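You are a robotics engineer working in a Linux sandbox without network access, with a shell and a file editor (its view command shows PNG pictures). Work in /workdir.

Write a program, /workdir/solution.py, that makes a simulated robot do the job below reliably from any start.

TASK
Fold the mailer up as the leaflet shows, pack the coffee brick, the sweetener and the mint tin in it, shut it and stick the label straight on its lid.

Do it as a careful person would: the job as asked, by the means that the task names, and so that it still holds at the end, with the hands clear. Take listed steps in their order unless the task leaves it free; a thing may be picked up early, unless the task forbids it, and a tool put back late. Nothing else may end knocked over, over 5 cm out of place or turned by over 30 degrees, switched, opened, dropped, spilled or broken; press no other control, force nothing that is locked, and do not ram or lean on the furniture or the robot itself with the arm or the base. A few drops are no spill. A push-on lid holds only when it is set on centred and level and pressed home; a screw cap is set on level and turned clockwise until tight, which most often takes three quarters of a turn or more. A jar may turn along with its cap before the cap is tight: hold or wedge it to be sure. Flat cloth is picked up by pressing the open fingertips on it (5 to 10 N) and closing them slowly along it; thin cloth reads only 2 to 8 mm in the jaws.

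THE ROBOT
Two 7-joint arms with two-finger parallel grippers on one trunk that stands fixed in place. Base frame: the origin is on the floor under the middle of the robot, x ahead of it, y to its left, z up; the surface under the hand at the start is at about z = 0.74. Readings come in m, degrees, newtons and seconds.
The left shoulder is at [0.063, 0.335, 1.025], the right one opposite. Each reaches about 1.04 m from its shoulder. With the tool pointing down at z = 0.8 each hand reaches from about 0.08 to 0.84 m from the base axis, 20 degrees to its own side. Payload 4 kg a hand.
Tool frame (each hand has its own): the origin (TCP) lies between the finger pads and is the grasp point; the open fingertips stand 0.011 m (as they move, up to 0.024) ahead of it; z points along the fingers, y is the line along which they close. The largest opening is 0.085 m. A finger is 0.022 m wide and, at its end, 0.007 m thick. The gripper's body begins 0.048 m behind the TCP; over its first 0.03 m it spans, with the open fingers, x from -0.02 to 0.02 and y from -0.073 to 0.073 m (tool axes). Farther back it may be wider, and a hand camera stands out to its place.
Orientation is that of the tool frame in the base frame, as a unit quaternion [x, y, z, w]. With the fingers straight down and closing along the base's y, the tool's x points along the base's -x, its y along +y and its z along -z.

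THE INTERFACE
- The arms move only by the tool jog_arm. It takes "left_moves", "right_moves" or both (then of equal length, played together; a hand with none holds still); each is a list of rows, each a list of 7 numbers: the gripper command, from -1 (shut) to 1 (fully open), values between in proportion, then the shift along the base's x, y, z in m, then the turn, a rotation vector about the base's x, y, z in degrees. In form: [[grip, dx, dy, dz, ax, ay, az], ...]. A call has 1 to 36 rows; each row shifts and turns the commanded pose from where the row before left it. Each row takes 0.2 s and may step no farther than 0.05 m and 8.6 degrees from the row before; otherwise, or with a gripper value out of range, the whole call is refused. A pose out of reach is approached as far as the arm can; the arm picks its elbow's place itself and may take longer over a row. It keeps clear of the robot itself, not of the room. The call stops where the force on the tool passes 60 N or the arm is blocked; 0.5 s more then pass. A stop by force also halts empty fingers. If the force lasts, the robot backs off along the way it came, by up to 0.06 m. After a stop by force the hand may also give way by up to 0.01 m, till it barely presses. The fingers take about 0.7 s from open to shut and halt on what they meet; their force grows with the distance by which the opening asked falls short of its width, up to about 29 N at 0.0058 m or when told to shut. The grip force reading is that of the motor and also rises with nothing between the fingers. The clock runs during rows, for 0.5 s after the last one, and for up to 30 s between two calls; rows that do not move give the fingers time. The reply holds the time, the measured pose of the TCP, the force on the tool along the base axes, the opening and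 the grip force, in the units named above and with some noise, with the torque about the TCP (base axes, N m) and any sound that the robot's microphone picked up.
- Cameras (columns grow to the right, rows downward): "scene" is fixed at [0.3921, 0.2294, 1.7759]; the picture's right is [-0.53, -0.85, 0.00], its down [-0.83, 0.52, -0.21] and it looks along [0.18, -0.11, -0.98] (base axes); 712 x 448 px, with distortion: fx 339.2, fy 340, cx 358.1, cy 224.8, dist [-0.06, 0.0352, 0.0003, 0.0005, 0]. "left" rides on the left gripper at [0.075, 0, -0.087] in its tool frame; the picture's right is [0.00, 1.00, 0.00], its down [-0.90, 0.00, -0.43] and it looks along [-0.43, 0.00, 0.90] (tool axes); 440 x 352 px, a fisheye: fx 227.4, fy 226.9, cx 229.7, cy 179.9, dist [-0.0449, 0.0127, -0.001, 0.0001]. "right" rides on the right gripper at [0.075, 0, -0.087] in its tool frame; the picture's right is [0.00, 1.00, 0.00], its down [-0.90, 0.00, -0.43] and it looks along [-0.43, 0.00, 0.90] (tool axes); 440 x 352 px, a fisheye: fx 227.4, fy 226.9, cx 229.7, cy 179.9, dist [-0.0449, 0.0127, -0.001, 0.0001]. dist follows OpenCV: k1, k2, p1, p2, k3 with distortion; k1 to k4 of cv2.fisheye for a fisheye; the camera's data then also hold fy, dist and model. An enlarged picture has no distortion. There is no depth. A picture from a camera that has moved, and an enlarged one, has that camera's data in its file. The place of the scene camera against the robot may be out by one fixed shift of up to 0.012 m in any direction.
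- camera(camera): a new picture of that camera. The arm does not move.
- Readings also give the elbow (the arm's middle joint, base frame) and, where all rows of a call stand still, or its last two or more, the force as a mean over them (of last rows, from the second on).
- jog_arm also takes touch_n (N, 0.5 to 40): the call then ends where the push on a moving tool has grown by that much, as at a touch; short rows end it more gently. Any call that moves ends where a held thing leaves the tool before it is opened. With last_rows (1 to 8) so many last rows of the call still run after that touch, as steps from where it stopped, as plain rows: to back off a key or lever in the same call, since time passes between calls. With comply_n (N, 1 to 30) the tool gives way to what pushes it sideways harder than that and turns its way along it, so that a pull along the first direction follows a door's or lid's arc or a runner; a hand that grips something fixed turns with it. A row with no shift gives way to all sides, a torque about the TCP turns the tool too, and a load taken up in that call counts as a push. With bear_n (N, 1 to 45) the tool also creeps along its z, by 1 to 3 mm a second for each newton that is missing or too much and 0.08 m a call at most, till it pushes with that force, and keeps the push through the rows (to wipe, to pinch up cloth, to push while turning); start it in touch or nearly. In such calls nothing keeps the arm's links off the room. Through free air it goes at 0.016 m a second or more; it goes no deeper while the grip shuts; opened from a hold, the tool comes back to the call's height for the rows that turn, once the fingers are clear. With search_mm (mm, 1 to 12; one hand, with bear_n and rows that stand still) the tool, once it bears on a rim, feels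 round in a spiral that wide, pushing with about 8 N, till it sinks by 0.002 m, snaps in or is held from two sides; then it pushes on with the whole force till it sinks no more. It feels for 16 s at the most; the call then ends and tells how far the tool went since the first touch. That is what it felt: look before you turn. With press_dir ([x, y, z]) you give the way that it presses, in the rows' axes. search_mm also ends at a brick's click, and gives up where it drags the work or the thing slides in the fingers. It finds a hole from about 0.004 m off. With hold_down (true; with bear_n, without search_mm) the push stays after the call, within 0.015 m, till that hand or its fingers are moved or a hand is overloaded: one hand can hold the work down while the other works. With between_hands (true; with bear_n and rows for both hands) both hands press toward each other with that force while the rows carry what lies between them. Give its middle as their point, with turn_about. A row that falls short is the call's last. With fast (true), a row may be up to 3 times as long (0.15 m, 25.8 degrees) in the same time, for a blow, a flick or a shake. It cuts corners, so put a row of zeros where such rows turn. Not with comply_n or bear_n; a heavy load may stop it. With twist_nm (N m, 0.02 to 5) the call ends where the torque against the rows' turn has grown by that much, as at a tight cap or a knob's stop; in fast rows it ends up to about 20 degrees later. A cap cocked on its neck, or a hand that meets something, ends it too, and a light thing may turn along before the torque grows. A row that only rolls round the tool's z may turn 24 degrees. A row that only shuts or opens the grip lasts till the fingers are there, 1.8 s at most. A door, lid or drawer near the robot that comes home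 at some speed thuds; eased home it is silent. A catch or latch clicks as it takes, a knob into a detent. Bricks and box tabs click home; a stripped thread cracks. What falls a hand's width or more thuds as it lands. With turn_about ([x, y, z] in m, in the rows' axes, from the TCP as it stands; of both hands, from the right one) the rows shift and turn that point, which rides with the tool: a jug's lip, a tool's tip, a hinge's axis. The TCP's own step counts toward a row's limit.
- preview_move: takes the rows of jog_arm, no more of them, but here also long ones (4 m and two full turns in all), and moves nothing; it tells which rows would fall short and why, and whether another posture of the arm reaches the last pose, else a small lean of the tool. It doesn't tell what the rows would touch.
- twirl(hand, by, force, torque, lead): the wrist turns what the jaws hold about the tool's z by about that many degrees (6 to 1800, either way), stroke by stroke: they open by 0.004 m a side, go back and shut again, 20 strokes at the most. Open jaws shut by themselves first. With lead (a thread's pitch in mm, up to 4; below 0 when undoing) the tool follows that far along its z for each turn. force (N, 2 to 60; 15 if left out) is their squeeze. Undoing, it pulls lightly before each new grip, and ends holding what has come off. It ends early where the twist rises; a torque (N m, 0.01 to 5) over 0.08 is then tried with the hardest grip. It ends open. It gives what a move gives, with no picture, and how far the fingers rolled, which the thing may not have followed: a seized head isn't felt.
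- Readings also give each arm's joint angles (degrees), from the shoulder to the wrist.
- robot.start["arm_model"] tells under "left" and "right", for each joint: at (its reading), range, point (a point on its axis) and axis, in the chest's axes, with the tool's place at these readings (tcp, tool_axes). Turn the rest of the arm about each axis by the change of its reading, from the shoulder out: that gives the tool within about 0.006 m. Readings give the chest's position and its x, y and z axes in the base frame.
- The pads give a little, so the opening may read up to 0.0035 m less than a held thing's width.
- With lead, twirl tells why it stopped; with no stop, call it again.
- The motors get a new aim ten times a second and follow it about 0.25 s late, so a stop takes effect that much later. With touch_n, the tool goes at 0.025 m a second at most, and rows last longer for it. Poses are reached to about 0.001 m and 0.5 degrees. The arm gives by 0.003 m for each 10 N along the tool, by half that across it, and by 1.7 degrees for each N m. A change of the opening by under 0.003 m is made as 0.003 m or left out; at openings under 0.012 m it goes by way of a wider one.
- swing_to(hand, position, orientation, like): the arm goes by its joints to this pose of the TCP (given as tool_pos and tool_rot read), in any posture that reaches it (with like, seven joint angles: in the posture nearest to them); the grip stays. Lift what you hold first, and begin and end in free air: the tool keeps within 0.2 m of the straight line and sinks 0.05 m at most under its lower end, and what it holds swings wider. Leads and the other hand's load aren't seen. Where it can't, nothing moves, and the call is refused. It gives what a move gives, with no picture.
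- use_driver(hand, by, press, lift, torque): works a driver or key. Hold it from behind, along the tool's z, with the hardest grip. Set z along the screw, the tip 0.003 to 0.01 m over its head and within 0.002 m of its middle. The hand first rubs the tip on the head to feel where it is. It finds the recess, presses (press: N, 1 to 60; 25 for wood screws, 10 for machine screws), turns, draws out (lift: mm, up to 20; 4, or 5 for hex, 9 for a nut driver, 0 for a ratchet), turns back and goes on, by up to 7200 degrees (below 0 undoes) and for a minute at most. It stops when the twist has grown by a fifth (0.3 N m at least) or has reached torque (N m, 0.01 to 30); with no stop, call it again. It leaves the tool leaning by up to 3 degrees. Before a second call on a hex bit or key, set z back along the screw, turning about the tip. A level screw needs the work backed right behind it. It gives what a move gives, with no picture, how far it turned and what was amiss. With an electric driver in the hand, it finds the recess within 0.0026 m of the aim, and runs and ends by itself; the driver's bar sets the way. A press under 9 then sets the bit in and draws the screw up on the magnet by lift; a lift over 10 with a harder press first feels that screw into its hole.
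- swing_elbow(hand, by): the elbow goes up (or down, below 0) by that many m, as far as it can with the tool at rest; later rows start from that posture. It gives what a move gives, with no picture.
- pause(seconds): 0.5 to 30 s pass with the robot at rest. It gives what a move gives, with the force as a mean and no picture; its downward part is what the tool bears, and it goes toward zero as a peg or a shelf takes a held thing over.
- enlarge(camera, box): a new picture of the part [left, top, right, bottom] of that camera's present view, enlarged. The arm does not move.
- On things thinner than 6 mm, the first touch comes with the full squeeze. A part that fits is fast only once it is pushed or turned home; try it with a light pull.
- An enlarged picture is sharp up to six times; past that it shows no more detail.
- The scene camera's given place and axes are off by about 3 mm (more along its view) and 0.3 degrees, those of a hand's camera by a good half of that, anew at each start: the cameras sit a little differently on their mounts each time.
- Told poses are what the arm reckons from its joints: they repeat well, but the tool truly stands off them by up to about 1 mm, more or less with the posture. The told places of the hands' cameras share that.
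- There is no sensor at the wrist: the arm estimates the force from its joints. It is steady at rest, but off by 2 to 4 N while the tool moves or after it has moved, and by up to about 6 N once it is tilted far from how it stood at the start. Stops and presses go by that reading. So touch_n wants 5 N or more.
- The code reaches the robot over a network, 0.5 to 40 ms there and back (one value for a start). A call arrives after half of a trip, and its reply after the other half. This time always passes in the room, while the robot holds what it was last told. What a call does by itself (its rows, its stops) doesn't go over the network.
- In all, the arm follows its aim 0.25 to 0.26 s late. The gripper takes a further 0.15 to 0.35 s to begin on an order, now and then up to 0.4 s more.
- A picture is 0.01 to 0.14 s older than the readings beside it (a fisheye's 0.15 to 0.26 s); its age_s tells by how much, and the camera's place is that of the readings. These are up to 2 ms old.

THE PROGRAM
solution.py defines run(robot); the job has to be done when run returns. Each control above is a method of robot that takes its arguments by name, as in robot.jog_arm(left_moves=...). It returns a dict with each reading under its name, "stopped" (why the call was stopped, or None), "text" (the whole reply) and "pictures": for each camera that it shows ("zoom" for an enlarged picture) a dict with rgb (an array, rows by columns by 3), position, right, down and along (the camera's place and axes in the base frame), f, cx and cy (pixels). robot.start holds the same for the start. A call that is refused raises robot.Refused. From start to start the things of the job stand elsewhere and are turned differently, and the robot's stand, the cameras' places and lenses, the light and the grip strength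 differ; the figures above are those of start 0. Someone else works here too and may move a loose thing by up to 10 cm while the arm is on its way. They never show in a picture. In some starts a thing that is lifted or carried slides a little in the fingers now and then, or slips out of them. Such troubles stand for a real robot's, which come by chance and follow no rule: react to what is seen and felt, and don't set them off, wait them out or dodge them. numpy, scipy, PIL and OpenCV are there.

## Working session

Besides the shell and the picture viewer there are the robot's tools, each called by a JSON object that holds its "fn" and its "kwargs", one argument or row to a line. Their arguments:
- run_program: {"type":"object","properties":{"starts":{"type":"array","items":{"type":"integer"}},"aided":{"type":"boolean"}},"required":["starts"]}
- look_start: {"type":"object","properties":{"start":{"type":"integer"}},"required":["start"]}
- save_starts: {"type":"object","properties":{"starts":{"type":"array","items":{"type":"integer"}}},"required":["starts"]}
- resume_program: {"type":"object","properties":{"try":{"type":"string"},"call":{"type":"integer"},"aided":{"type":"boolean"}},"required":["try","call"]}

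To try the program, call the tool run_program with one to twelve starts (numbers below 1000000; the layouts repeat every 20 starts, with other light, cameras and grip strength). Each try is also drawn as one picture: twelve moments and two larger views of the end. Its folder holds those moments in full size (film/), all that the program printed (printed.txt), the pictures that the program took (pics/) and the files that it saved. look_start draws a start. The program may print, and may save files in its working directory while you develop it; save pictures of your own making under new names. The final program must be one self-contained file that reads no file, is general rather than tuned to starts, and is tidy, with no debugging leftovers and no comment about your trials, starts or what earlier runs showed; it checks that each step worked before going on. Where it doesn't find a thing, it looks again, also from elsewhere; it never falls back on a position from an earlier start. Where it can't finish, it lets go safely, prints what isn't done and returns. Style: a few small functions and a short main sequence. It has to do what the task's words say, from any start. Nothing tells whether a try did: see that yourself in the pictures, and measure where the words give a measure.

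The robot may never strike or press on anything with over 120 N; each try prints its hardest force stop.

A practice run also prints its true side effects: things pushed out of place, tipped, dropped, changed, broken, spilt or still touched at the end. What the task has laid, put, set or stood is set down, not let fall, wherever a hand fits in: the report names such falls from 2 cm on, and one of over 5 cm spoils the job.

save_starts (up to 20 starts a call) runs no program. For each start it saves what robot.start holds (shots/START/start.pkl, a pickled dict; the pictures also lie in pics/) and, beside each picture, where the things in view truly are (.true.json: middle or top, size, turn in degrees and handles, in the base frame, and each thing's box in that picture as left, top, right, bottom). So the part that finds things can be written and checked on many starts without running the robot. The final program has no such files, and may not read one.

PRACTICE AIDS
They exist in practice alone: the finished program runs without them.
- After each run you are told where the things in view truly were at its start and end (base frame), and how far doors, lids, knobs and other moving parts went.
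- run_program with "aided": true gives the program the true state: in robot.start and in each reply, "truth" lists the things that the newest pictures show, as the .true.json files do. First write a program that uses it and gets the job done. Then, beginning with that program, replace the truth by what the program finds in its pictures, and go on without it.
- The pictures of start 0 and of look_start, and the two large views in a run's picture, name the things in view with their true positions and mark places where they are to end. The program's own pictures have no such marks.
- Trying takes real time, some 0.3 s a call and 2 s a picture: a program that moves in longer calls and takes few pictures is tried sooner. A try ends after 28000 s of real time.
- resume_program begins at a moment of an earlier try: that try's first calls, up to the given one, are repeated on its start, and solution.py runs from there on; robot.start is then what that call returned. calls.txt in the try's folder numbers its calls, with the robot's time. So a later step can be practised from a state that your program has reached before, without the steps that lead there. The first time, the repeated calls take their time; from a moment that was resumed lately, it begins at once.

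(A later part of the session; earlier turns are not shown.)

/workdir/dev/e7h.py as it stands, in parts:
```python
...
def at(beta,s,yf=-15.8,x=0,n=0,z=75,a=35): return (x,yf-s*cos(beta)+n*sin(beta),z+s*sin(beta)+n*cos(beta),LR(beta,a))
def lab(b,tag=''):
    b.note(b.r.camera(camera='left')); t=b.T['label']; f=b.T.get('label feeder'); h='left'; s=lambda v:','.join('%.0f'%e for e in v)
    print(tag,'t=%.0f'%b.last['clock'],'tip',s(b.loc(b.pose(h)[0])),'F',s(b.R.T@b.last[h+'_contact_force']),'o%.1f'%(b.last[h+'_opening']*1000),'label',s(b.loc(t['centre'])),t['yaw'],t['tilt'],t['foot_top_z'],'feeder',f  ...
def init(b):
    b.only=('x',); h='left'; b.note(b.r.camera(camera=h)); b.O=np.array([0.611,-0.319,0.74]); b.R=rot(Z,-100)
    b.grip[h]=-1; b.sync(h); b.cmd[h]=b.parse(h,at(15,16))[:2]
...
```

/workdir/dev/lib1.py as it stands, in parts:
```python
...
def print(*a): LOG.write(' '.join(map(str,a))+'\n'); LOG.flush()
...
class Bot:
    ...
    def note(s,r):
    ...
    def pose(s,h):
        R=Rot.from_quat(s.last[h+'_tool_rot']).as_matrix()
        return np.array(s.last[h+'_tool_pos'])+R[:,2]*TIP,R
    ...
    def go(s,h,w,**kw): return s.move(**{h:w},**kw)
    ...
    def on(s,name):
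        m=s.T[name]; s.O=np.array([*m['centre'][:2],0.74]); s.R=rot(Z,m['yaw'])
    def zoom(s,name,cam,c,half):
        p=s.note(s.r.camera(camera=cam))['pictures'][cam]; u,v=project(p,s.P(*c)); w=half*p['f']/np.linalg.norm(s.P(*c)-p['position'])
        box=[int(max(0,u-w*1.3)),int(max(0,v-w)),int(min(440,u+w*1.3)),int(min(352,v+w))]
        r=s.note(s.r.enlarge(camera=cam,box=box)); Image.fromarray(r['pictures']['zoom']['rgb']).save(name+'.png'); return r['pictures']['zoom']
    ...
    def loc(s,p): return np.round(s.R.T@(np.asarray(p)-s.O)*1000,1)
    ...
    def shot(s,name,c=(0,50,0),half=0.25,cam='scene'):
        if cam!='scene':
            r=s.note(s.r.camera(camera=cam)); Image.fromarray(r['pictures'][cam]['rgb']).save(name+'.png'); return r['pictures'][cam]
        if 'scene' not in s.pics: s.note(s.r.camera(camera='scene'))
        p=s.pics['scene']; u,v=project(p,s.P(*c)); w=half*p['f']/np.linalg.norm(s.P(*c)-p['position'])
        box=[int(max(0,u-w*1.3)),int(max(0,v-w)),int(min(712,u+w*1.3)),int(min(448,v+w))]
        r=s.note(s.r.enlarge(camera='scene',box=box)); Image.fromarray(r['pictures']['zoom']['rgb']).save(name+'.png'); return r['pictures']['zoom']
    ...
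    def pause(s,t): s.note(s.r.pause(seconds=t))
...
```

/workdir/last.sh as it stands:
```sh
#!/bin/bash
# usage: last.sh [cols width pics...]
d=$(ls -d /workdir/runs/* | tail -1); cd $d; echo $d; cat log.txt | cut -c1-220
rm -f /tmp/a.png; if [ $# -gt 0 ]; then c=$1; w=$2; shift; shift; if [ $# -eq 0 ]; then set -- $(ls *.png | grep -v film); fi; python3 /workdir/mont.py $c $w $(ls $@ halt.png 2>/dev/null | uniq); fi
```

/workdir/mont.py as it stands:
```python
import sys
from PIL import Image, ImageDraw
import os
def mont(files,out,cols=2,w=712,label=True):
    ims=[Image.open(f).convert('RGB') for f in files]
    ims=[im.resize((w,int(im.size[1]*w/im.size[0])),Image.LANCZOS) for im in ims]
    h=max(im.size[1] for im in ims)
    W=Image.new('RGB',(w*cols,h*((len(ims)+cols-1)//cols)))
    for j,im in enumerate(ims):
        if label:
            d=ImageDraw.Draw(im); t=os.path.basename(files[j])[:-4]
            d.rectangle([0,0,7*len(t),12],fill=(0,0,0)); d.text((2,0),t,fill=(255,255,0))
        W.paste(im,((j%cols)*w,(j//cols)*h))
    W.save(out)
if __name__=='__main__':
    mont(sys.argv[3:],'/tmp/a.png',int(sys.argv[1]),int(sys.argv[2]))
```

{"fn": "resume_program", "kwargs": {
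  "try": "066_start2",
  "call": 393,
  "aided": true
}}

```text
start 2: the program ran to its end; ended at 843 s after 27 calls; force stops 0; side effects: parcel label feed is still touched; parcel label is still touched; picture: runs/072_start2/film.png
truly, at the start (base frame, m): mailer middle [0.445, -0.063, 0.741], turned -80.0 degrees; coffee brick middle [0.381, 0.233, 0.751], turned -73.0 degrees; mailer inside top [0.449, -0.063, 0.743], turned -80.0 degrees; sweetener middle [0.478, 0.256, 0.75], turned 18.0 degrees; mint tin middle [0.58, 0.189, 0.75], turned -108.0 degrees; label middle [0.611, -0.319, 0.815], turned -100.0 degrees; mailer right outer wall middle [0.469, -0.199, 0.741], turned to 0.0 degrees (shut 90.0, open 0.0); mailer right wall top middle [0.476, -0.236, 0.741], turned to 0.0 degrees (shut 90.0, open 0.0); mailer right back ear middle [0.566, -0.174, 0.741], turned to 0.0 degrees (shut 90.0, open 0.0); mailer right inner wall middle [0.483, -0.273, 0.741], turned to 0.0 degrees (shut 90.0, open 0.0); mailer right front ear middle [0.37, -0.209, 0.741], turned to -0.0 degrees (shut 90.0, open 0.0); label feeder middle [0.646, -0.325, 0.777], turned -100.0 degrees; mailer left back ear middle [0.52, 0.082, 0.741], turned to 0.0 degrees (shut 90.0, open 0.0); mailer left inner wall middle [0.407, 0.146, 0.741], turned to 0.0 degrees (shut 90.0, open 0.0); mailer back wall middle [0.544, -0.045, 0.741], turned to -0.0 degrees (shut 90.0, open 0.0); mailer left lid wing middle [0.622, 0.089, 0.741], turned to 0.0 degrees (shut 90.0, open 0.0)
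truly, at the end (base frame, m): label middle [0.609, -0.319, 0.819], turned -100.0 degrees; label feeder middle [0.644, -0.325, 0.777], turned -100.0 degrees; mailer right wall top middle [0.496, -0.101, 0.811], turned to 90.4 degrees (shut 90.0, open 0.0); mailer right outer wall middle [0.496, -0.105, 0.776], turned to 89.6 degrees (shut 90.0, open 0.0); pod tier middle [0.66, -0.55, 0.755], turned -90.0 degrees; mailer right lid wing middle [0.497, -0.093, 0.782], turned to 89.2 degrees (shut 90.0, open 0.0); green coffee capsule middle [0.53, -0.52, 0.762], turned -23.0 degrees; purple coffee capsule middle [0.445, -0.52, 0.762], turned -90.0 degrees; purple coffee capsule middle [0.53, -0.605, 0.762], turned 4.0 degrees; mailer back wall middle [0.562, -0.001, 0.776], turned to 91.1 degrees (shut 90.0, open 0.0); mailer lid middle [0.497, -0.001, 0.808], turned to 90.9 degrees (shut 90.0, open 0.0); mailer tuck flap middle [0.433, -0.001, 0.775], turned to 88.8 degrees (shut 90.0, open 0.0); mailer front wall middle [0.43, -0.001, 0.776], turned to 89.3 degrees (shut 90.0, open 0.0); green coffee capsule middle [0.445, -0.605, 0.762], turned 71.0 degrees; pod tower base middle [0.595, -0.725, 0.799], turned -90.0 degrees; mailer leaflet middle [0.954, -0.08, 0.873], turned -93.0 degrees
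truly, parts that move: mailer right outer wall turns from 90 (shut) to 0 (open) degrees: 0 at the start, 0 to 89.6 on the way, 89.6 at the end; mailer right wall top turns from 90 (shut) to 0 (open) degrees: 0 at the start, 0 to 90.4 on the way, 90.4 at the end; mailer right back ear turns from 90 (shut) to 0 (open) degrees: 0 at the start, 0 to 0 on the way, 0 at the end; mailer right inner wall turns from 90 (shut) to 0 (open) degrees: 0 at the start, 0 to 0 on the way, 0 at the end; mailer right front ear turns from 90 (shut) to 0 (open) degrees: -0 at the start, -0 to -0 on the way, -0 at the end; mailer left back ear turns from 90 (shut) to 0 (open) degrees: 0 at the start, 0 to 0 on the way, 0 at the end; mailer left inner wall turns from 90 (shut) to 0 (open) degrees: 0 at the start, 0 to 93.7 on the way, 93.7 at the end; mailer back wall turns from 90 (shut) to 0 (open) degrees: -0 at the start, -0 to 91.1 on the way, 91.1 at the end
```

```bash
cd /workdir; ./last.sh 2 640 z0.png z1.png
```

```text
/workdir/runs/072_start2
tug (13, 0, 4) t=818 [  0.6 -31.4  79.4] [-19.1  -9.    4.3] o0.4 False
tug (13, 0, 4) t=820 [  0.8 -31.3  79.5] [-18.1  -8.4   4. ] o0.4 False
tug (13, 0, 4) t=823 [  0.8 -31.1  79.4] [-17.   -5.9   3.3] o0.4 False
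tug (0, 8, 4) t=825 [  1.1 -30.9  79.6] [-4.9 -9.7  2.5] o0.4 False
tug (0, 8, 4) t=827 [  1.3 -30.8  79.6] [-4.8 -9.1  2. ] o0.4 False
tug (-13, 0, 4) t=830 [ -2.8 -32.3  79.7] [14.4 11.  -4.5] o0.4 False
tug (-13, 0, 4) t=832 [ -3.1 -32.4  79.7] [12.9  9.2 -4.7] o0.4 False
tug (-13, 0, 4) t=834 [ -3.2 -32.6  79.8] [12.4  8.9 -4.4] o0.4 False
tug (-15, 0, 4) t=837 [ -3.7 -32.9  79.9] [14.5  8.9 -4.9] o0.4 False
tug (-15, 0, 4) t=839 [ -4.1 -33.1  79.9] [13.8  9.1 -5.2] o0.4 False
tug (15, 0, 4) t=842 [  0.8 -32.6  79.4] [-21.4 -10.4   4.2] o0.4 False
```

View /tmp/a.png

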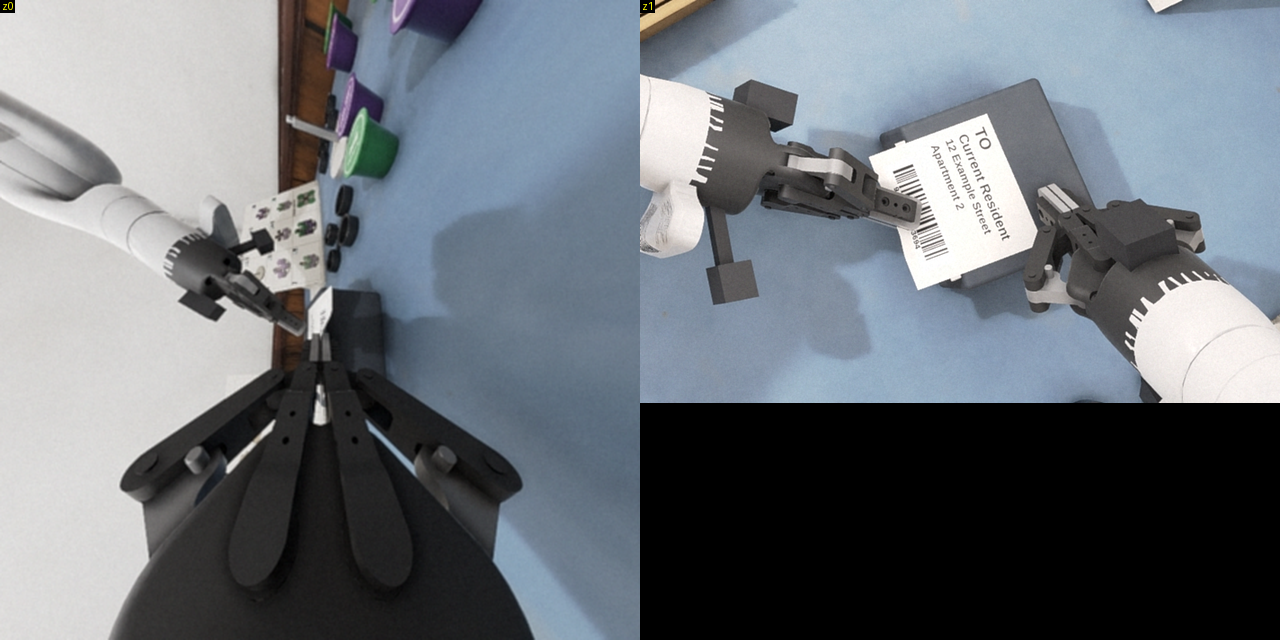

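```bash
cd /workdir; cat > dev/e7.py <<'EOF'
def main(b):
    init(b); h='left'; B=15
    b.shot('s00',c=(0,0,75),half=0.09)
    b.go(h,at(B,16,x=-14,n=6),speed=0.02)
    for i in range(25):
        r=b.note(b.r.pause(seconds=1)); p=b.loc(b.pose(h)[0])
        print('t=%.1f'%b.last['clock'],p,b.R.T@b.last[h+'_contact_force'],np.round(b.R.T@b.last[h+'_wrist_torque'],2).tolist(),'o%.2f'%(b.last[h+'_opening']*1000),b.last[h+'_finger_force'])
        if p[0]<-10: break
        if i%3==0: b.shot('s%02d'%(i+1),c=(0,0,75),half=0.09)
    b.go(h,(p[0],p[1]-5,p[2]+50),speed=0.15); lab(b,'up')
    b.shot('z1',c=(0,0,75),half=0.15); b.zoom('z0',h,(0,-10,125),0.1)
EOF
cat dev/lib1.py dev/s1.py dev/e7h.py dev/e7.py > solution.py
```

```text
(no output)
```

{"fn": "resume_program", "kwargs": {
  "try": "066_start2",
  "call": 393,
  "aided": true
}}

```text
start 2: the program ran to its end; ended at 852 s after 34 calls; force stops 0; side effects: parcel label feed is still touched; parcel label is still touched; picture: runs/073_start2/film.png
truly, at the start (base frame, m): mailer middle [0.445, -0.063, 0.741], turned -80.0 degrees; coffee brick middle [0.381, 0.233, 0.751], turned -73.0 degrees; mailer inside top [0.449, -0.063, 0.743], turned -80.0 degrees; sweetener middle [0.478, 0.256, 0.75], turned 18.0 degrees; mint tin middle [0.58, 0.189, 0.75], turned -108.0 degrees; label middle [0.611, -0.319, 0.815], turned -100.0 degrees; mailer right outer wall middle [0.469, -0.199, 0.741], turned to 0.0 degrees (shut 90.0, open 0.0); mailer right wall top middle [0.476, -0.236, 0.741], turned to 0.0 degrees (shut 90.0, open 0.0); mailer right back ear middle [0.566, -0.174, 0.741], turned to 0.0 degrees (shut 90.0, open 0.0); mailer right inner wall middle [0.483, -0.273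, 0.741], turned to 0.0 degrees (shut 90.0, open 0.0); mailer right front ear middle [0.37, -0.209, 0.741], turned to -0.0 degrees (shut 90.0, open 0.0); label feeder middle [0.646, -0.325, 0.777], turned -100.0 degrees; mailer left back ear middle [0.52, 0.082, 0.741], turned to 0.0 degrees (shut 90.0, open 0.0); mailer left inner wall middle [0.407, 0.146, 0.741], turned to 0.0 degrees (shut 90.0, open 0.0); mailer back wall middle [0.544, -0.045, 0.741], turned to -0.0 degrees (shut 90.0, open 0.0); mailer left lid wing middle [0.622, 0.089, 0.741], turned to 0.0 degrees (shut 90.0, open 0.0)
truly, at the end (base frame, m): label middle [0.611, -0.303, 0.86], turned -101.0 degrees; label feeder middle [0.646, -0.322, 0.777], turned -102.0 degrees; mailer right wall top middle [0.496, -0.101, 0.811], turned to 90.4 degrees (shut 90.0, open 0.0); pod tier middle [0.66, -0.55, 0.755], turned -90.0 degrees; mailer right outer wall middle [0.496, -0.105, 0.776], turned to 89.6 degrees (shut 90.0, open 0.0); mailer right lid wing middle [0.497, -0.093, 0.782], turned to 89.2 degrees (shut 90.0, open 0.0); green coffee capsule middle [0.53, -0.52, 0.762], turned -23.0 degrees; purple coffee capsule middle [0.445, -0.52, 0.762], turned -90.0 degrees; purple coffee capsule middle [0.53, -0.605, 0.762], turned 4.0 degrees; mailer lid middle [0.497, -0.001, 0.808], turned to 90.9 degrees (shut 90.0, open 0.0); mailer back wall middle [0.562, -0.001, 0.776], turned to 91.1 degrees (shut 90.0, open 0.0); mailer tuck flap middle [0.433, -0.001, 0.775], turned to 88.8 degrees (shut 90.0, open 0.0); mailer front wall middle [0.43, -0.001, 0.776], turned to 89.3 degrees (shut 90.0, open 0.0); green coffee capsule middle [0.445, -0.605, 0.762], turned 71.0 degrees; pod tower base middle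 [0.595, -0.725, 0.799], turned -90.0 degrees; mailer left wall top middle [0.496, 0.099, 0.811], turned to 85.7 degrees (shut 90.0, open 0.0)
truly, parts that move: mailer right outer wall turns from 90 (shut) to 0 (open) degrees: 0 at the start, 0 to 89.6 on the way, 89.6 at the end; mailer right wall top turns from 90 (shut) to 0 (open) degrees: 0 at the start, 0 to 90.4 on the way, 90.4 at the end; mailer right back ear turns from 90 (shut) to 0 (open) degrees: 0 at the start, 0 to 0 on the way, 0 at the end; mailer right inner wall turns from 90 (shut) to 0 (open) degrees: 0 at the start, 0 to 0 on the way, 0 at the end; mailer right front ear turns from 90 (shut) to 0 (open) degrees: -0 at the start, -0 to -0 on the way, -0 at the end; mailer left back ear turns from 90 (shut) to 0 (open) degrees: 0 at the start, 0 to 0 on the way, 0 at the end; mailer left inner wall turns from 90 (shut) to 0 (open) degrees: 0 at the start, 0 to 93.7 on the way, 93.7 at the end; mailer back wall turns from 90 (shut) to 0 (open) degrees: -0 at the start, -0 to 91.1 on the way, 91.1 at the end
```

```bash
cd /workdir; ./last.sh 2 640 z0.png z1.png; ls runs/073*
```

```text
/workdir/runs/073_start2
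t=819.7 [ -2.6 -32.6  79.9] [15.1  7.1 -5. ] [-0.38, 0.18, -0.57] o0.40 17.5
t=821.6 [ -2.9 -33.   80.1] [13.2  3.3 -3.5] [-0.38, 0.22, -0.6] o0.40 17.3
t=823.1 [ -3.2 -33.3  80.2] [13.7  5.5 -4.5] [-0.38, 0.18, -0.59] o0.40 17.7
t=824.6 [ -3.1 -33.6  80.3] [13.6  4.9 -4.2] [-0.36, 0.26, -0.43] o0.40 17.6
t=826.7 [ -3.4 -33.8  80.3] [12.9  3.8 -3.8] [-0.43, 0.21, -0.37] o0.40 17.5
t=828.2 [ -3.5 -34.   80.4] [12.3  3.5 -3.5] [-0.43, 0.15, -0.55] o0.40 17.8
t=829.7 [ -3.7 -34.2  80.4] [11.4  3.2 -3.1] [-0.42, 0.12, -0.49] o0.40 18.0
t=831.7 [ -3.8 -34.4  80.5] [11.4  2.6 -3.1] [-0.42, 0.11, -0.56] o0.40 17.5
t=833.2 [ -3.8 -34.9  80.6] [11.5  1.9 -2.8] [-0.42, 0.07, -0.35] o0.40 17.7
t=834.7 [ -4.1 -34.9  80.7] [10.1  2.2 -2.5] [-0.39, 0.09, -0.62] o0.40 18.1
t=836.6 [ -4.1 -35.2  80.7] [10.1  1.5 -2.4] [-0.39, 0.08, -0.67] o0.40 17.5
t=838.2 [ -4.1 -35.3  80.7] [10.3  1.1 -2.1] [-0.38, 0.13, -0.56] o0.40 17.5
t=839.7 [ -4.2 -35.4  80.7] [10.1  1.  -2. ] [-0.45, 0.21, -0.42] o0.40 17.4
t=841.7 [ -3.7 -35.6  80.8] [11.5  1.9 -2.5] [-0.47, 0.19, -0.55] o0.40 17.7
t=843.2 [ -3.6 -35.8  80.9] [10.5  0.6 -1.9] [-0.47, 0.16, -0.61] o0.40 17.5
t=844.7 [ -3.5 -36.   81.1] [10.9  0.1 -1.7] [-0.51, 0.24, -0.47] o0.40 17.5
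t=846.7 [ -3.5 -36.   81.1] [10.5  0.4 -1.8] [-0.51, 0.17, -0.63] o0.40 17.6
t=848.2 [ -3.6 -35.9  81. ] [10.8 -0.1 -1.3] [-0.47, 0.23, -0.47] o0.40 18.2
t=849.8 [-14.6 -29.6  84.6] [-1.6  1.1  2.1] [-0.3, 0.18, -0.36] o0.40 17.8
up t=851 tip -14,-35,134 F -3,1,2 o0.4 label -16,-3,120 -101.0 29 [0.836, 0.883] feeder -3,35,37
calls.txt
film
film.png
log.txt
pics
printed.txt
s00.png
s01.png
s04.png
s07.png
s10.png
s13.png
s16.png
solution.py
z0.png
z1.png
```

View /tmp/a.png

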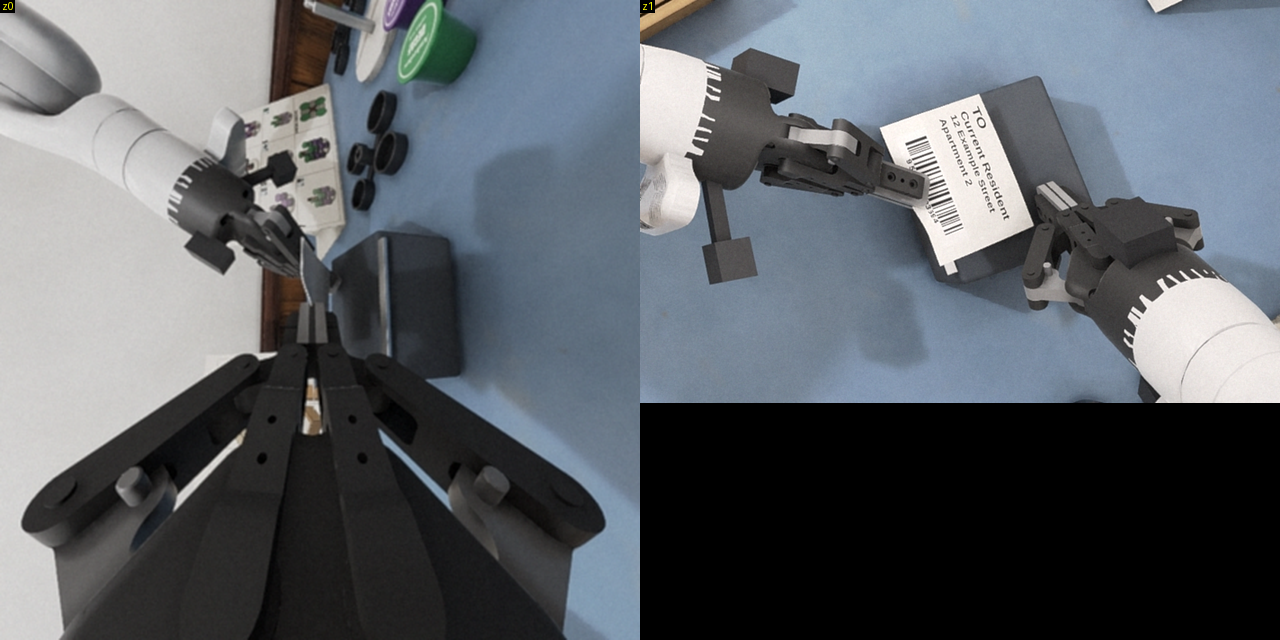

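```bash
cd /workdir/runs/073*; python3 - <<'EOF'
import cv2,numpy as np
a=cv2.imread('s00.png'); print(a.shape)
g=lambda n:cv2.GaussianBlur(cv2.imread(n,0),(0,0),1).astype(np.float32)
A=g('s00.png'); h,w=A.shape
s=w/640
def patch(cx,cy,r): return int(cx*s),int(cy*s),int(r*s)
P={'TO':patch(360,100,18),'Resid':patch(390,235,18),'Apart':patch(305,165,18),'bar':patch(285,280,14),'feedBL':patch(448,8,8),'feedFL':patch(200,92,12),'wbarL':patch(226,108,8),'wbarR':patch(320,331,8)}
for n in ['s01','s04','s07','s10','s13','s16']:
    B=g(n+'.png'); o=n
    for k,(x,y,r) in P.items():
        T=A[max(0,y-r):y+r,x-r:x+r]; M=np.float32([[1,0,x-r],[0,1,max(0,y-r)]]); M0=M.copy()
        R=cv2.matchTemplate(B[max(0,y-r-15):y+r+15,x-r-15:x+r+15],T,cv2.TM_CCOEFF_NORMED); _,_,_,l=cv2.minMaxLoc(R); M[:,2]=(x-r-15+l[0],max(0,y-r-15)+l[1])
        try: _,M=cv2.findTransformECC(T,B,M,cv2.MOTION_TRANSLATION)
        except Exception: pass
        o+=' %s %.1f,%.1f'%(k,*(M-M0)[:,2])
    print(o)
EOF
```

```text
(449, 712, 3)
s01 TO -1.3,-3.6 Resid -4.0,-3.5 Apart -2.7,-5.0 bar -10.9,-3.6 feedBL 3.8,1.9 feedFL -1.7,-5.6 wbarL -1.5,-6.4 wbarR -6.1,-5.0
s04 TO -1.5,-4.2 Resid -4.5,-4.1 Apart -3.0,-5.8 bar -12.6,-4.2 feedBL 3.6,0.8 feedFL -1.5,-6.8 wbarL -1.6,-7.4 wbarR -7.1,-5.8
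s07 TO -1.5,-4.7 Resid -4.8,-4.5 Apart -3.2,-6.4 bar -6.8,-7.1 feedBL 4.0,1.1 feedFL -1.5,-7.5 wbarL -1.8,-8.1 wbarR -7.6,-6.3
s10 TO -1.5,-5.1 Resid -5.0,-4.9 Apart -3.3,-6.9 bar -7.1,-7.7 feedBL 152.7,98.1 feedFL -1.4,-8.0 wbarL -1.7,-8.8 wbarR -8.0,-6.9
s13 TO -1.5,-5.5 Resid -5.2,-5.3 Apart -3.4,-7.4 bar -7.5,-8.2 feedBL 13.4,22.5 feedFL -1.4,-8.4 wbarL -1.8,-9.4 wbarR -8.3,-7.5
s16 TO -1.4,-5.9 Resid -5.4,-5.7 Apart -3.5,-8.0 bar -7.9,-8.7 feedBL 4.6,0.3 feedFL -0.8,-9.2 wbarL -1.8,-10.0 wbarR -8.6,-7.9
```

```bash
cd /workdir; cat > dev/e7.py <<'EOF'
def line(b,h,tag): 
    p=b.loc(b.pose(h)[0]); print(tag,'t=%.1f'%b.last['clock'],p,b.R.T@b.last[h+'_contact_force'],np.round(b.R.T@b.last[h+'_wrist_torque'],2).tolist(),'o%.2f'%(b.last[h+'_opening']*1000)); return p
def main(b):
    init(b); h='left'
    b.go(h,[at(t,16) for t in (25,35,45,55,65)],speed=0.03,wait=2); line(b,h,'65'); B=65
    for s in (19,22,25):
        b.go(h,at(B,s),speed=0.02)
        for i in range(6):
            b.pause(2); p=line(b,h,'s%d'%s)
        lab(b)
    b.shot('z1',c=(0,0,75),half=0.15); b.zoom('z0',h,(0,-10,85),0.06); b.zoom('z2','right',(0,0,75),0.06)
EOF
cat dev/lib1.py dev/s1.py dev/e7h.py dev/e7.py > solution.py
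```

```text
(no output)
```

{"fn": "resume_program", "kwargs": {
  "try": "066_start2",
  "call": 393,
  "aided": true
}}

```text
start 2: the program ran to its end; ended at 868 s after 32 calls; force stops 0; side effects: parcel label feed is still touched; parcel label is still touched; picture: runs/074_start2/film.png
truly, at the start (base frame, m): mailer middle [0.445, -0.063, 0.741], turned -80.0 degrees; coffee brick middle [0.381, 0.233, 0.751], turned -73.0 degrees; mailer inside top [0.449, -0.063, 0.743], turned -80.0 degrees; sweetener middle [0.478, 0.256, 0.75], turned 18.0 degrees; mint tin middle [0.58, 0.189, 0.75], turned -108.0 degrees; label middle [0.611, -0.319, 0.815], turned -100.0 degrees; mailer right outer wall middle [0.469, -0.199, 0.741], turned to 0.0 degrees (shut 90.0, open 0.0); mailer right wall top middle [0.476, -0.236, 0.741], turned to 0.0 degrees (shut 90.0, open 0.0); mailer right back ear middle [0.566, -0.174, 0.741], turned to 0.0 degrees (shut 90.0, open 0.0); mailer right inner wall middle [0.483, -0.273, 0.741], turned to 0.0 degrees (shut 90.0, open 0.0); mailer right front ear middle [0.37, -0.209, 0.741], turned to -0.0 degrees (shut 90.0, open 0.0); label feeder middle [0.646, -0.325, 0.777], turned -100.0 degrees; mailer left back ear middle [0.52, 0.082, 0.741], turned to 0.0 degrees (shut 90.0, open 0.0); mailer left inner wall middle [0.407, 0.146, 0.741], turned to 0.0 degrees (shut 90.0, open 0.0); mailer back wall middle [0.544, -0.045, 0.741], turned to -0.0 degrees (shut 90.0, open 0.0); mailer left lid wing middle [0.622, 0.089, 0.741], turned to 0.0 degrees (shut 90.0, open 0.0)
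truly, at the end (base frame, m): mailer middle [0.496, -0.001, 0.741], turned -90.0 degrees; label middle [0.611, -0.32, 0.829], turned -100.0 degrees; label feeder middle [0.646, -0.325, 0.777], turned -100.0 degrees; pod tier middle [0.66, -0.55, 0.755], turned -90.0 degrees; mailer right wall top middle [0.496, -0.101, 0.811], turned to 90.4 degrees (shut 90.0, open 0.0); green coffee capsule middle [0.53, -0.52, 0.762], turned -23.0 degrees; mailer right outer wall middle [0.496, -0.105, 0.776], turned to 89.6 degrees (shut 90.0, open 0.0); mailer right lid wing middle [0.497, -0.093, 0.782], turned to 89.2 degrees (shut 90.0, open 0.0); purple coffee capsule middle [0.445, -0.52, 0.762], turned -90.0 degrees; purple coffee capsule middle [0.53, -0.605, 0.762], turned 4.0 degrees; mailer back wall middle [0.562, -0.001, 0.776], turned to 91.1 degrees (shut 90.0, open 0.0); mailer lid middle [0.497, -0.001, 0.808], turned to 90.9 degrees (shut 90.0, open 0.0); green coffee capsule middle [0.445, -0.605, 0.762], turned 71.0 degrees; mailer tuck flap middle [0.433, -0.001, 0.775], turned to 88.8 degrees (shut 90.0, open 0.0); mailer front wall middle [0.43, -0.001, 0.776], turned to 89.3 degrees (shut 90.0, open 0.0); pod tower base middle [0.595, -0.725, 0.799], turned -90.0 degrees
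truly, parts that move: mailer right outer wall turns from 90 (shut) to 0 (open) degrees: 0 at the start, 0 to 89.6 on the way, 89.6 at the end; mailer right wall top turns from 90 (shut) to 0 (open) degrees: 0 at the start, 0 to 90.4 on the way, 90.4 at the end; mailer right back ear turns from 90 (shut) to 0 (open) degrees: 0 at the start, 0 to 0 on the way, 0 at the end; mailer right inner wall turns from 90 (shut) to 0 (open) degrees: 0 at the start, 0 to 0 on the way, 0 at the end; mailer right front ear turns from 90 (shut) to 0 (open) degrees: -0 at the start, -0 to -0 on the way, -0 at the end; mailer left back ear turns from 90 (shut) to 0 (open) degrees: 0 at the start, 0 to 0 on the way, 0 at the end; mailer left inner wall turns from 90 (shut) to 0 (open) degrees: 0 at the start, 0 to 93.7 on the way, 93.7 at the end; mailer back wall turns from 90 (shut) to 0 (open) degrees: -0 at the start, -0 to 91.1 on the way, 91.1 at the end
```

```bash
cd /workdir; ./last.sh 3 500 z0.png z1.png z2.png
```

```text
/workdir/runs/074_start2
65 t=819.2 [ -0.2 -23.   89.6] [1.3 0.2 3.1] [-0.2, 0.04, -0.06] o0.40
s19 t=822.5 [  0.9 -24.2  92. ] [-0.2  0.9  0.6] [-0.22, 0.07, -0.04] o0.40
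s19 t=825.0 [  0.8 -24.1  92.1] [1.1 0.5 1.8] [-0.22, 0.05, -0.06] o0.40
s19 t=827.5 [  0.7 -24.2  91.9] [1.  0.5 1.9] [-0.22, 0.03, -0.07] o0.40
s19 t=830.0 [  0.7 -24.2  91.9] [0.9 0.6 1.9] [-0.22, 0.02, -0.08] o0.40
s19 t=832.6 [  0.7 -24.2  91.9] [1.  0.6 1.9] [-0.21, 0.03, -0.08] o0.40
s19 t=835.1 [  0.7 -24.2  91.9] [0.9 0.6 2. ] [-0.22, 0.03, -0.07] o0.40
 t=835 tip 1,-24,92 F 1,1,2 o0.4 label 1,0,89 -100.0 0 [0.814, 0.845] feeder -0,36,37
s22 t=838.4 [  0.5 -25.2  94.6] [-0.1  0.3  0.3] [-0.27, 0.04, -0.06] o0.40
s22 t=840.9 [  0.5 -25.2  94.7] [0.7 0.  1.2] [-0.26, 0.03, -0.06] o0.40
s22 t=843.4 [  0.4 -25.2  94.7] [ 0.8 -0.1  1.3] [-0.26, 0.02, -0.07] o0.40
s22 t=845.9 [  0.4 -25.2  94.7] [ 0.7 -0.1  1.4] [-0.24, 0.02, -0.08] o0.40
s22 t=848.4 [  0.4 -25.2  94.7] [0.7 0.  1.4] [-0.24, 0.03, -0.08] o0.40
s22 t=851.0 [  0.4 -25.1  94.7] [0.7 0.  1.4] [-0.24, 0.04, -0.08] o0.40
 t=851 tip 0,-25,95 F 1,0,1 o0.4 label 1,0,89 -100.0 0 [0.814, 0.845] feeder -0,36,37
s25 t=854.2 [  0.1 -26.5  97.2] [-0.   0.1  0.5] [-0.23, 0.07, -0.04] o0.40
s25 t=856.8 [  0.1 -26.5  97.1] [0.6 0.  1.2] [-0.22, 0.05, -0.06] o0.40
s25 t=859.3 [  0.1 -26.5  97.1] [0.7 0.  1.4] [-0.22, 0.06, -0.06] o0.40
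s25 t=861.8 [  0.1 -26.4  97.1] [0.7 0.  1.4] [-0.23, 0.06, -0.06] o0.40
s25 t=864.3 [  0.1 -26.4  97.1] [0.7 0.  1.4] [-0.22, 0.05, -0.07] o0.40
s25 t=866.9 [  0.1 -26.4  97.1] [0.7 0.  1.4] [-0.22, 0.05, -0.07] o0.40
 t=867 tip 0,-26,97 F 1,0,1 o0.4 label 1,0,89 -100.0 0 [0.814, 0.845] feeder -0,36,37
```

View /tmp/a.png

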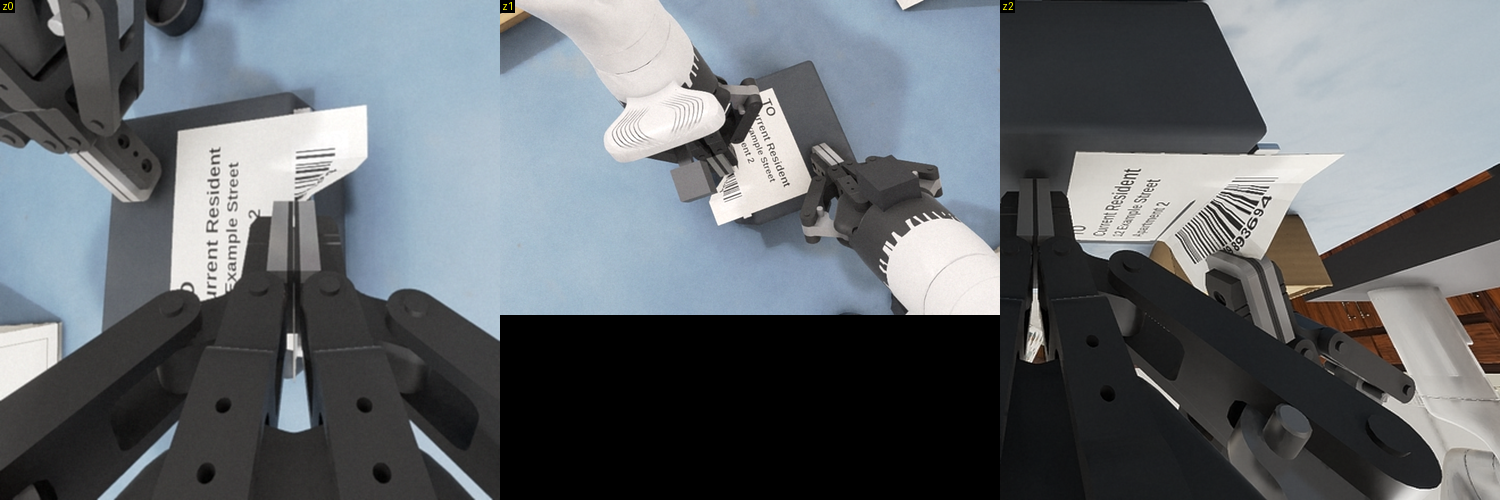

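```bash
cd /workdir; cat > dev/e7.py <<'EOF'
def trial(b,h,d,B=15,T=45,x=0):
    b.note(b.r.camera(camera=h)); b.on('label'); m=b.T['label']; 
    if m['tilt']>3: print('tilt',m)
    b.go(h,(*at(B,16,x=x),16),wait=2); b.go(h,(0,),wait=3)
    w=at(B,16,x=x); p0=b.loc(b.pose(h)[0]); q=np.add(w[:3],d); b.go(h,tuple(q),speed=0.03,wait=1); t0=b.last['clock']; F=[]; p=b.loc(b.pose(h)[0]); free=False
    while b.last['clock']-t0<T:
        f=b.R.T@b.last[h+'_contact_force']; F.append(f); p1=p; p=b.loc(b.pose(h)[0])
        if np.linalg.norm(p-p1)>2 or np.linalg.norm(p-q)<2: free=True; break
        b.pause(1)
    print(d,'FREE' if free else 'held','%.0f s'%(b.last['clock']-t0),'F',F[0],F[max(0,len(F)-2)],F[-1],'tip',p1,p,'ff',b.last[h+'_finger_force'])
    b.go(h,at(2,16,x=x) if free else w,speed=0.06)
    if free: b.pause(6)
    b.go(h,(16,),wait=2); b.pause(2)
def main(b):
    init(b); h='left'
    for k in range(2):
        for d in ((-13,0,4),(13,0,4),(0,-8,4),(0,8,0),(0,0,12),(-7,0,0)): trial(b,h,d)
    b.shot('z1',c=(0,0,75),half=0.15)
EOF
cat dev/lib1.py dev/s1.py dev/e7h.py dev/e7.py > solution.py
```

```text
(no output)
```

{"fn": "resume_program", "kwargs": {
  "try": "066_start2",
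  "call": 393,
  "aided": true
}}

```text
start 2: the program ran to its end; ended at 1437 s after 409 calls; force stops 0; side effects: parcel label feed is still touched; picture: runs/075_start2/film.png
truly, at the start (base frame, m): mailer middle [0.445, -0.063, 0.741], turned -80.0 degrees; coffee brick middle [0.381, 0.233, 0.751], turned -73.0 degrees; mailer inside top [0.449, -0.063, 0.743], turned -80.0 degrees; sweetener middle [0.478, 0.256, 0.75], turned 18.0 degrees; mint tin middle [0.58, 0.189, 0.75], turned -108.0 degrees; label middle [0.611, -0.319, 0.815], turned -100.0 degrees; mailer right outer wall middle [0.469, -0.199, 0.741], turned to 0.0 degrees (shut 90.0, open 0.0); mailer right wall top middle [0.476, -0.236, 0.741], turned to 0.0 degrees (shut 90.0, open 0.0); mailer right back ear middle [0.566, -0.174, 0.741], turned to 0.0 degrees (shut 90.0, open 0.0); mailer right inner wall middle [0.483, -0.273, 0.741], turned to 0.0 degrees (shut 90.0, open 0.0); mailer right front ear middle [0.37, -0.209, 0.741], turned to -0.0 degrees (shut 90.0, open 0.0); label feeder middle [0.646, -0.325, 0.777], turned -100.0 degrees; mailer left back ear middle [0.52, 0.082, 0.741], turned to 0.0 degrees (shut 90.0, open 0.0); mailer left inner wall middle [0.407, 0.146, 0.741], turned to 0.0 degrees (shut 90.0, open 0.0); mailer back wall middle [0.544, -0.045, 0.741], turned to -0.0 degrees (shut 90.0, open 0.0); mailer left lid wing middle [0.622, 0.089, 0.741], turned to 0.0 degrees (shut 90.0, open 0.0)
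truly, at the end (base frame, m): label middle [0.616, -0.321, 0.815], turned -99.0 degrees; label feeder middle [0.646, -0.325, 0.777], turned -100.0 degrees; mailer right wall top middle [0.496, -0.101, 0.811], turned to 90.4 degrees (shut 90.0, open 0.0); pod tier middle [0.66, -0.55, 0.755], turned -90.0 degrees; mailer right outer wall middle [0.496, -0.105, 0.776], turned to 89.6 degrees (shut 90.0, open 0.0); mailer right lid wing middle [0.497, -0.093, 0.782], turned to 89.2 degrees (shut 90.0, open 0.0); green coffee capsule middle [0.53, -0.52, 0.762], turned -23.0 degrees; purple coffee capsule middle [0.445, -0.52, 0.762], turned -90.0 degrees; purple coffee capsule middle [0.53, -0.605, 0.762], turned 4.0 degrees; mailer back wall middle [0.562, -0.001, 0.776], turned to 91.1 degrees (shut 90.0, open 0.0); mailer lid middle [0.497, -0.001, 0.808], turned to 90.9 degrees (shut 90.0, open 0.0); mailer tuck flap middle [0.433, -0.001, 0.775], turned to 88.8 degrees (shut 90.0, open 0.0); mailer front wall middle [0.43, -0.001, 0.776], turned to 89.3 degrees (shut 90.0, open 0.0); pod tower base middle [0.595, -0.725, 0.799], turned -90.0 degrees; mailer leaflet middle [0.954, -0.08, 0.873], turned -93.0 degrees; mailer left inner wall middle [0.496, 0.095, 0.777], turned to 93.7 degrees (shut 90.0, open 0.0)
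truly, parts that move: mailer right outer wall turns from 90 (shut) to 0 (open) degrees: 0 at the start, 0 to 89.6 on the way, 89.6 at the end; mailer right wall top turns from 90 (shut) to 0 (open) degrees: 0 at the start, 0 to 90.4 on the way, 90.4 at the end; mailer right back ear turns from 90 (shut) to 0 (open) degrees: 0 at the start, 0 to 0 on the way, 0 at the end; mailer right inner wall turns from 90 (shut) to 0 (open) degrees: 0 at the start, 0 to 0 on the way, 0 at the end; mailer right front ear turns from 90 (shut) to 0 (open) degrees: -0 at the start, -0 to -0 on the way, -0 at the end; mailer left back ear turns from 90 (shut) to 0 (open) degrees: 0 at the start, 0 to 0 on the way, 0 at the end; mailer left inner wall turns from 90 (shut) to 0 (open) degrees: 0 at the start, 0 to 93.7 on the way, 93.7 at the end; mailer back wall turns from 90 (shut) to 0 (open) degrees: -0 at the start, -0 to 91.1 on the way, 91.1 at the end
```

```bash
cd /workdir; ./last.sh
```

```text
/workdir/runs/075_start2
(-13, 0, 4) FREE 30 s F [14.7 11.3 -4.5] [ 8.9  2.2 -1.2] [-2.5  1.1  1.5] tip [ -2.6 -36.4  80.9] [-13.1 -31.6  83.1] ff 17.2
(13, 0, 4) held 46 s F [-15.3  -8.9  -0.2] [-9.5 -4.5 -2.4] [-9.5 -4.5 -2.4] tip [  5.4 -32.5  75. ] [  5.4 -32.4  75.1] ff 22.5
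(0, -8, 4) FREE 21 s F [ 6.  15.5 -8. ] [ 4.5 13.2 -7.5] [ 1.   6.7 -7.8] tip [ -1.2 -33.1  75.2] [ -1.7 -34.9  80.5] ff 17.6
(0, 8, 0) held 46 s F [ -8.3 -15.3   1.4] [ -6.5 -12.    1.4] [ -6.3 -11.8   1.4] tip [  0.7 -31.2  75. ] [  0.7 -31.2  75. ] ff 22.9
(0, 0, 12) held 46 s F [ 2.8  3.5 -6.4] [ 1.8  3.1 -6.9] [ 1.7  2.9 -6.4] tip [ -1.  -32.8  75.1] [ -1.  -32.8  75. ] ff 22.8
(-7, 0, 0) held 46 s F [ 5.9  5.2 -4.5] [ 2.9  2.7 -3.8] [ 3.   2.4 -3.6] tip [ -2.6 -34.1  75.4] [ -2.6 -34.1  75.4] ff 22.0
(-13, 0, 4) FREE 23 s F [10.4  6.1 -6.5] [ 7.3  4.5 -5.3] [ 4.1 -0.4 -4.9] tip [ -6.8 -34.6  75.4] [ -7.9 -35.2  80.8] ff 17.8
(13, 0, 4) held 46 s F [-15.3  -7.5  -0.4] [-9.9 -3.  -2.2] [-9.9 -2.9 -2. ] tip [  5.5 -31.9  74.8] [  5.5 -32.   75. ] ff 22.8
(0, -8, 4) held 46 s F [ 2.1  9.  -7.2] [ 0.6  6.  -6.1] [-0.   6.1 -6.1] tip [ -0.2 -36.5  81.2] [ -0.2 -36.5  81.2] ff 17.6
(0, 8, 0) held 46 s F [-12.3 -20.9   8. ] [ -6.7 -14.2   6. ] [ -7.3 -14.2   6. ] tip [  1.8 -33.2  79.8] [  1.8 -33.   79.8] ff 17.5
(0, 0, 12) held 46 s F [ 2.2  3.9 -6.5] [ 0.8  3.1 -6.1] [ 0.8  3.1 -6.3] tip [ -1.1 -33.3  75. ] [ -1.1 -33.3  75. ] ff 22.4
(-7, 0, 0) held 46 s F [ 7.3  5.  -0.9] [ 5.   3.4 -0.2] [ 4.9  3.3 -0.2] tip [ -1.2 -33.5  75.2] [ -1.2 -33.5  75.2] ff 22.5
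```

```bash
cd /workdir/runs; prev=0; for d in $(ls -d * | tail -48); do t=$(stat -c %Y $d/calls.txt); s=$(stat -c %Y $d/solution.py); n=$(tail -1 $d/calls.txt | cut -d' ' -f1-2); f=$(grep -o 't=[0-9]*' $d/log.txt 2>/dev/null| head -1); echo "$d calls/time: $n first $f  sol->end $((t-s))  gap $((t-prev))"; prev=$t; done; ls -la --time-style=full-iso 075*| head -12; ls -la --time-style=full-iso /workdir/solution.py
```

```text
028_start2 calls/time: 158 298.8 first t=276  sol->end -1798194320  gap 0
029_start2 calls/time: 80 172.8 first t=5  sol->end -1798194791  gap 0
030_start2 calls/time: 81 194.4 first t=29  sol->end -1798195327  gap 0
031_start2 calls/time: 96 229.8 first t=110  sol->end -1798195919  gap 0
032_start2 calls/time: 100 242.4 first t=33  sol->end -1798196669  gap 0
033_start2 calls/time: 112 263.0 first t=253  sol->end -1798197365  gap 0
034_start2 calls/time: 146 308.0 first t=254  sol->end -1798198008  gap 0
035_start2 calls/time: 232 410.6 first t=277  sol->end -1798198236  gap 0
036_start2 calls/time: 146 309.6 first t=253  sol->end -1798198845  gap 0
037_start2 calls/time: 147 307.7 first t=252  sol->end -1798199229  gap 0
038_start2 calls/time: 92 548.0 first t=91  sol->end -1798199774  gap 0
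039_start2 calls/time: 159 320.3 first t=170  sol->end -1798201368  gap 0
040_start2 calls/time: 169 331.1 first t=314  sol->end -1798201954  gap 0
041_start2 calls/time: 170 333.1 first t=314  sol->end -1798202457  gap 0
042_start2 calls/time: 182 358.0 first t=316  sol->end -1798202644  gap 0
043_start2 calls/time: 253 503.3 first t=376  sol->end -1798202966  gap 0
044_start2 calls/time: 298 594.9 first t=516  sol->end -1798203741  gap 0
045_start2 calls/time: 334 673.1 first t=508  sol->end -1798204530  gap 0
046_start2 calls/time: 371 725.7 first t=599  sol->end -1798205112  gap 0
047_start2 calls/time: 356 711.6 first t=693  sol->end -1798205835  gap 0
048_start2 calls/time: 361 706.9 first t=699  sol->end -1798206299  gap 0
049_start2 calls/time: 363 718.1 first t=692  sol->end -1798206521  gap 0
050_start2 calls/time: 362 744.0 first t=529  sol->end -1798206763  gap 0
051_start2 calls/time: 370 776.4 first t=720  sol->end -1798207400  gap 0
052_start2 calls/time: 370 782.6 first t=593  sol->end -1798208113  gap 0
053_start2 calls/time: 370 782.7 first t=592  sol->end -1798208741  gap 0
054_start2 calls/time: 374 802.4 first t=802  sol->end -1798209412  gap 0
055_start2 calls/time: 370 782.8 first   sol->end -1798209885  gap 0
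056_start2 calls/time: 396 817.1 first t=806  sol->end -1798209981  gap 0
057_start2 calls/time: 403 822.5 first t=807  sol->end -1798210255  gap 0
058_start2 calls/time: 416 825.2 first t=805  sol->end -1798210517  gap 0
059_start2 calls/time: 35 64.2 first t=31  sol->end -1798210862  gap 0
060_start3 calls/time: 32 56.0 first t=37  sol->end -1798211245  gap 0
061_start3 calls/time: 17 44.8 first t=41  sol->end -1798211529  gap 0
062_start3 calls/time: 40 78.1 first t=47  sol->end -1798211779  gap 0
063_start0 calls/time: 14 22.3 first t=15  sol->end -1798212093  gap 0
064_start3 calls/time: 37 62.2 first t=48  sol->end -1798212282  gap 0
065_start3 calls/time: 18 29.9 first t=26  sol->end -1798212494  gap 0
066_start2 calls/time: 414 909.9 first t=807  sol->end -1798212718  gap 0
067_start2 calls/time: 435 924.3 first t=912  sol->end -1798213186  gap 0
068_start2 calls/time: 450 917.0 first t=820  sol->end -1798213595  gap 0
069_start2 calls/time: 424 887.3 first t=816  sol->end -1798214036  gap 0
070_start2 calls/time: 435 998.2 first t=837  sol->end -1798214464  gap 0
071_start2 calls/time: 419 842.6 first t=820  sol->end -1798215173  gap 0
072_start2 calls/time: 420 843.4 first t=818  sol->end -1798215510  gap 0
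073_start2 calls/time: 427 852.0 first t=819  sol->end -1798215784  gap 0
074_start2 calls/time: 425 867.7 first t=819  sol->end -1798216140  gap 0
075_start2 calls/time: 802 1437.0 first   sol->end -1798216534  gap 0
total 1876
drwxr-xr-x  4 agent agent    4096 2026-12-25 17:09:16.223939907 +0000 .
drwxr-xr-x 76 agent agent    4096 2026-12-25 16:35:34.791835791 +0000 ..
-rw-r--r--  1 agent agent   15453 1970-01-01 00:00:00.000000000 +0000 calls.txt
drwxr-xr-x  2 agent agent    4096 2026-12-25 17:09:15.787939885 +0000 film
-rw-r--r--  1 agent agent 1401023 1970-01-01 00:00:00.000000000 +0000 film.png
-rw-r--r--  1 agent agent    1536 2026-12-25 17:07:04.995933148 +0000 log.txt
drwxr-xr-x  2 agent agent    4096 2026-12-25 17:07:21.583169314 +0000 pics
-rw-r--r--  1 agent agent       0 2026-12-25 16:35:36.039445573 +0000 printed.txt
-rw-r--r--  1 agent agent   18693 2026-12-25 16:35:34.803835791 +0000 solution.py
-rw-r--r--  1 agent agent  457350 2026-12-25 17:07:22.039934026 +0000 z1.png
-rw-r--r-- 1 agent agent 18693 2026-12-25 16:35:17.551834903 +0000 /workdir/solution.py
```

```bash
cd /workdir/runs; for d in $(ls -d * | sed -n '28,75p'); do s=$(stat -c %Y $d/solution.py); p=$(stat -c %Y $d/printed.txt); l=$(stat -c %Y $d/log.txt); e=$(stat -c %Y $d); n=$(tail -1 $d/calls.txt | cut -d' ' -f1-2); f=$(grep -o 't=[0-9]*' $d/log.txt 2>/dev/null| head -1); echo "${d:0:3} $n $f begin $((p-s)) run $((l-s)) all $((e-s))"; done | awk 'NR<6||NR>13' | column -c 160
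```

```text
bash: column: command not found
```

```bash
cd /workdir/runs; for d in $(ls -d * | sed -n '28,75p'); do s=$(stat -c %Y $d/solution.py); p=$(stat -c %Y $d/printed.txt); l=$(stat -c %Y $d/log.txt); e=$(stat -c %Y $d); n=$(tail -1 $d/calls.txt | cut -d' ' -f1-2); f=$(grep -o 't=[0-9]*' $d/log.txt 2>/dev/null| head -1); echo "${d:0:3} $n $f b$((p-s)) r$((l-s)) a$((e-s))"; done | awk 'NR<6||NR>13' | paste - - -
```

```text
029 80 172.8 t=5 b1 r385 a409	030 81 194.4 t=29 b1 r460 a505	031 96 229.8 t=110 b1 r492 a521
032 100 242.4 t=33 b1 r536 a583	033 112 263.0 t=253 b1 r564 a605	042 182 358.0 t=316 b2 r126 a172
043 253 503.3 t=376 b1 r559 a606	044 298 594.9 t=516 b1 r636 a701	045 334 673.1 t=508 b1 r388 a457
046 371 725.7 t=599 b1 r557 a609	047 356 711.6 t=693 b1 r328 a397	048 361 706.9 t=699 b1 r93 a161
049 363 718.1 t=692 b1 r119 a179	050 362 744.0 t=529 b483 r480 a528	051 370 776.4 t=720 b1 r500 a553
052 370 782.6 t=593 b2 r518 a573	053 370 782.7 t=592 b1 r413 a470	054 374 802.4 t=802 b1 r371 a428
055 370 782.8  b5 r3 a63	056 396 817.1 t=806 b1 r95 a173	057 403 822.5 t=807 b1 r106 a164
058 416 825.2 t=805 b2 r147 a209	059 35 64.2 t=31 b1 r161 a209	060 32 56.0 t=37 b1 r146 a183
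061 17 44.8 t=41 b1 r101 a139	062 40 78.1 t=47 b1 r136 a184	063 14 22.3 t=15 b1 r50 a98
064 37 62.2 t=48 b1 r79 a116	065 18 29.9 t=26 b1 r62 a100	066 414 909.9 t=807 b1 r300 a370
067 435 924.3 t=912 b2 r274 a340	068 450 917.0 t=820 b1 r291 a371	069 424 887.3 t=816 b2 r254 a345
070 435 998.2 t=837 b1 r517 a620	071 419 842.6 t=820 b1 r106 a194	072 420 843.4 t=818 b1 r95 a193
073 427 852.0 t=819 b2 r143 a244	074 425 867.7 t=819 b1 r158 a254	075 802 1437.0  b2 r1890 a2022
```

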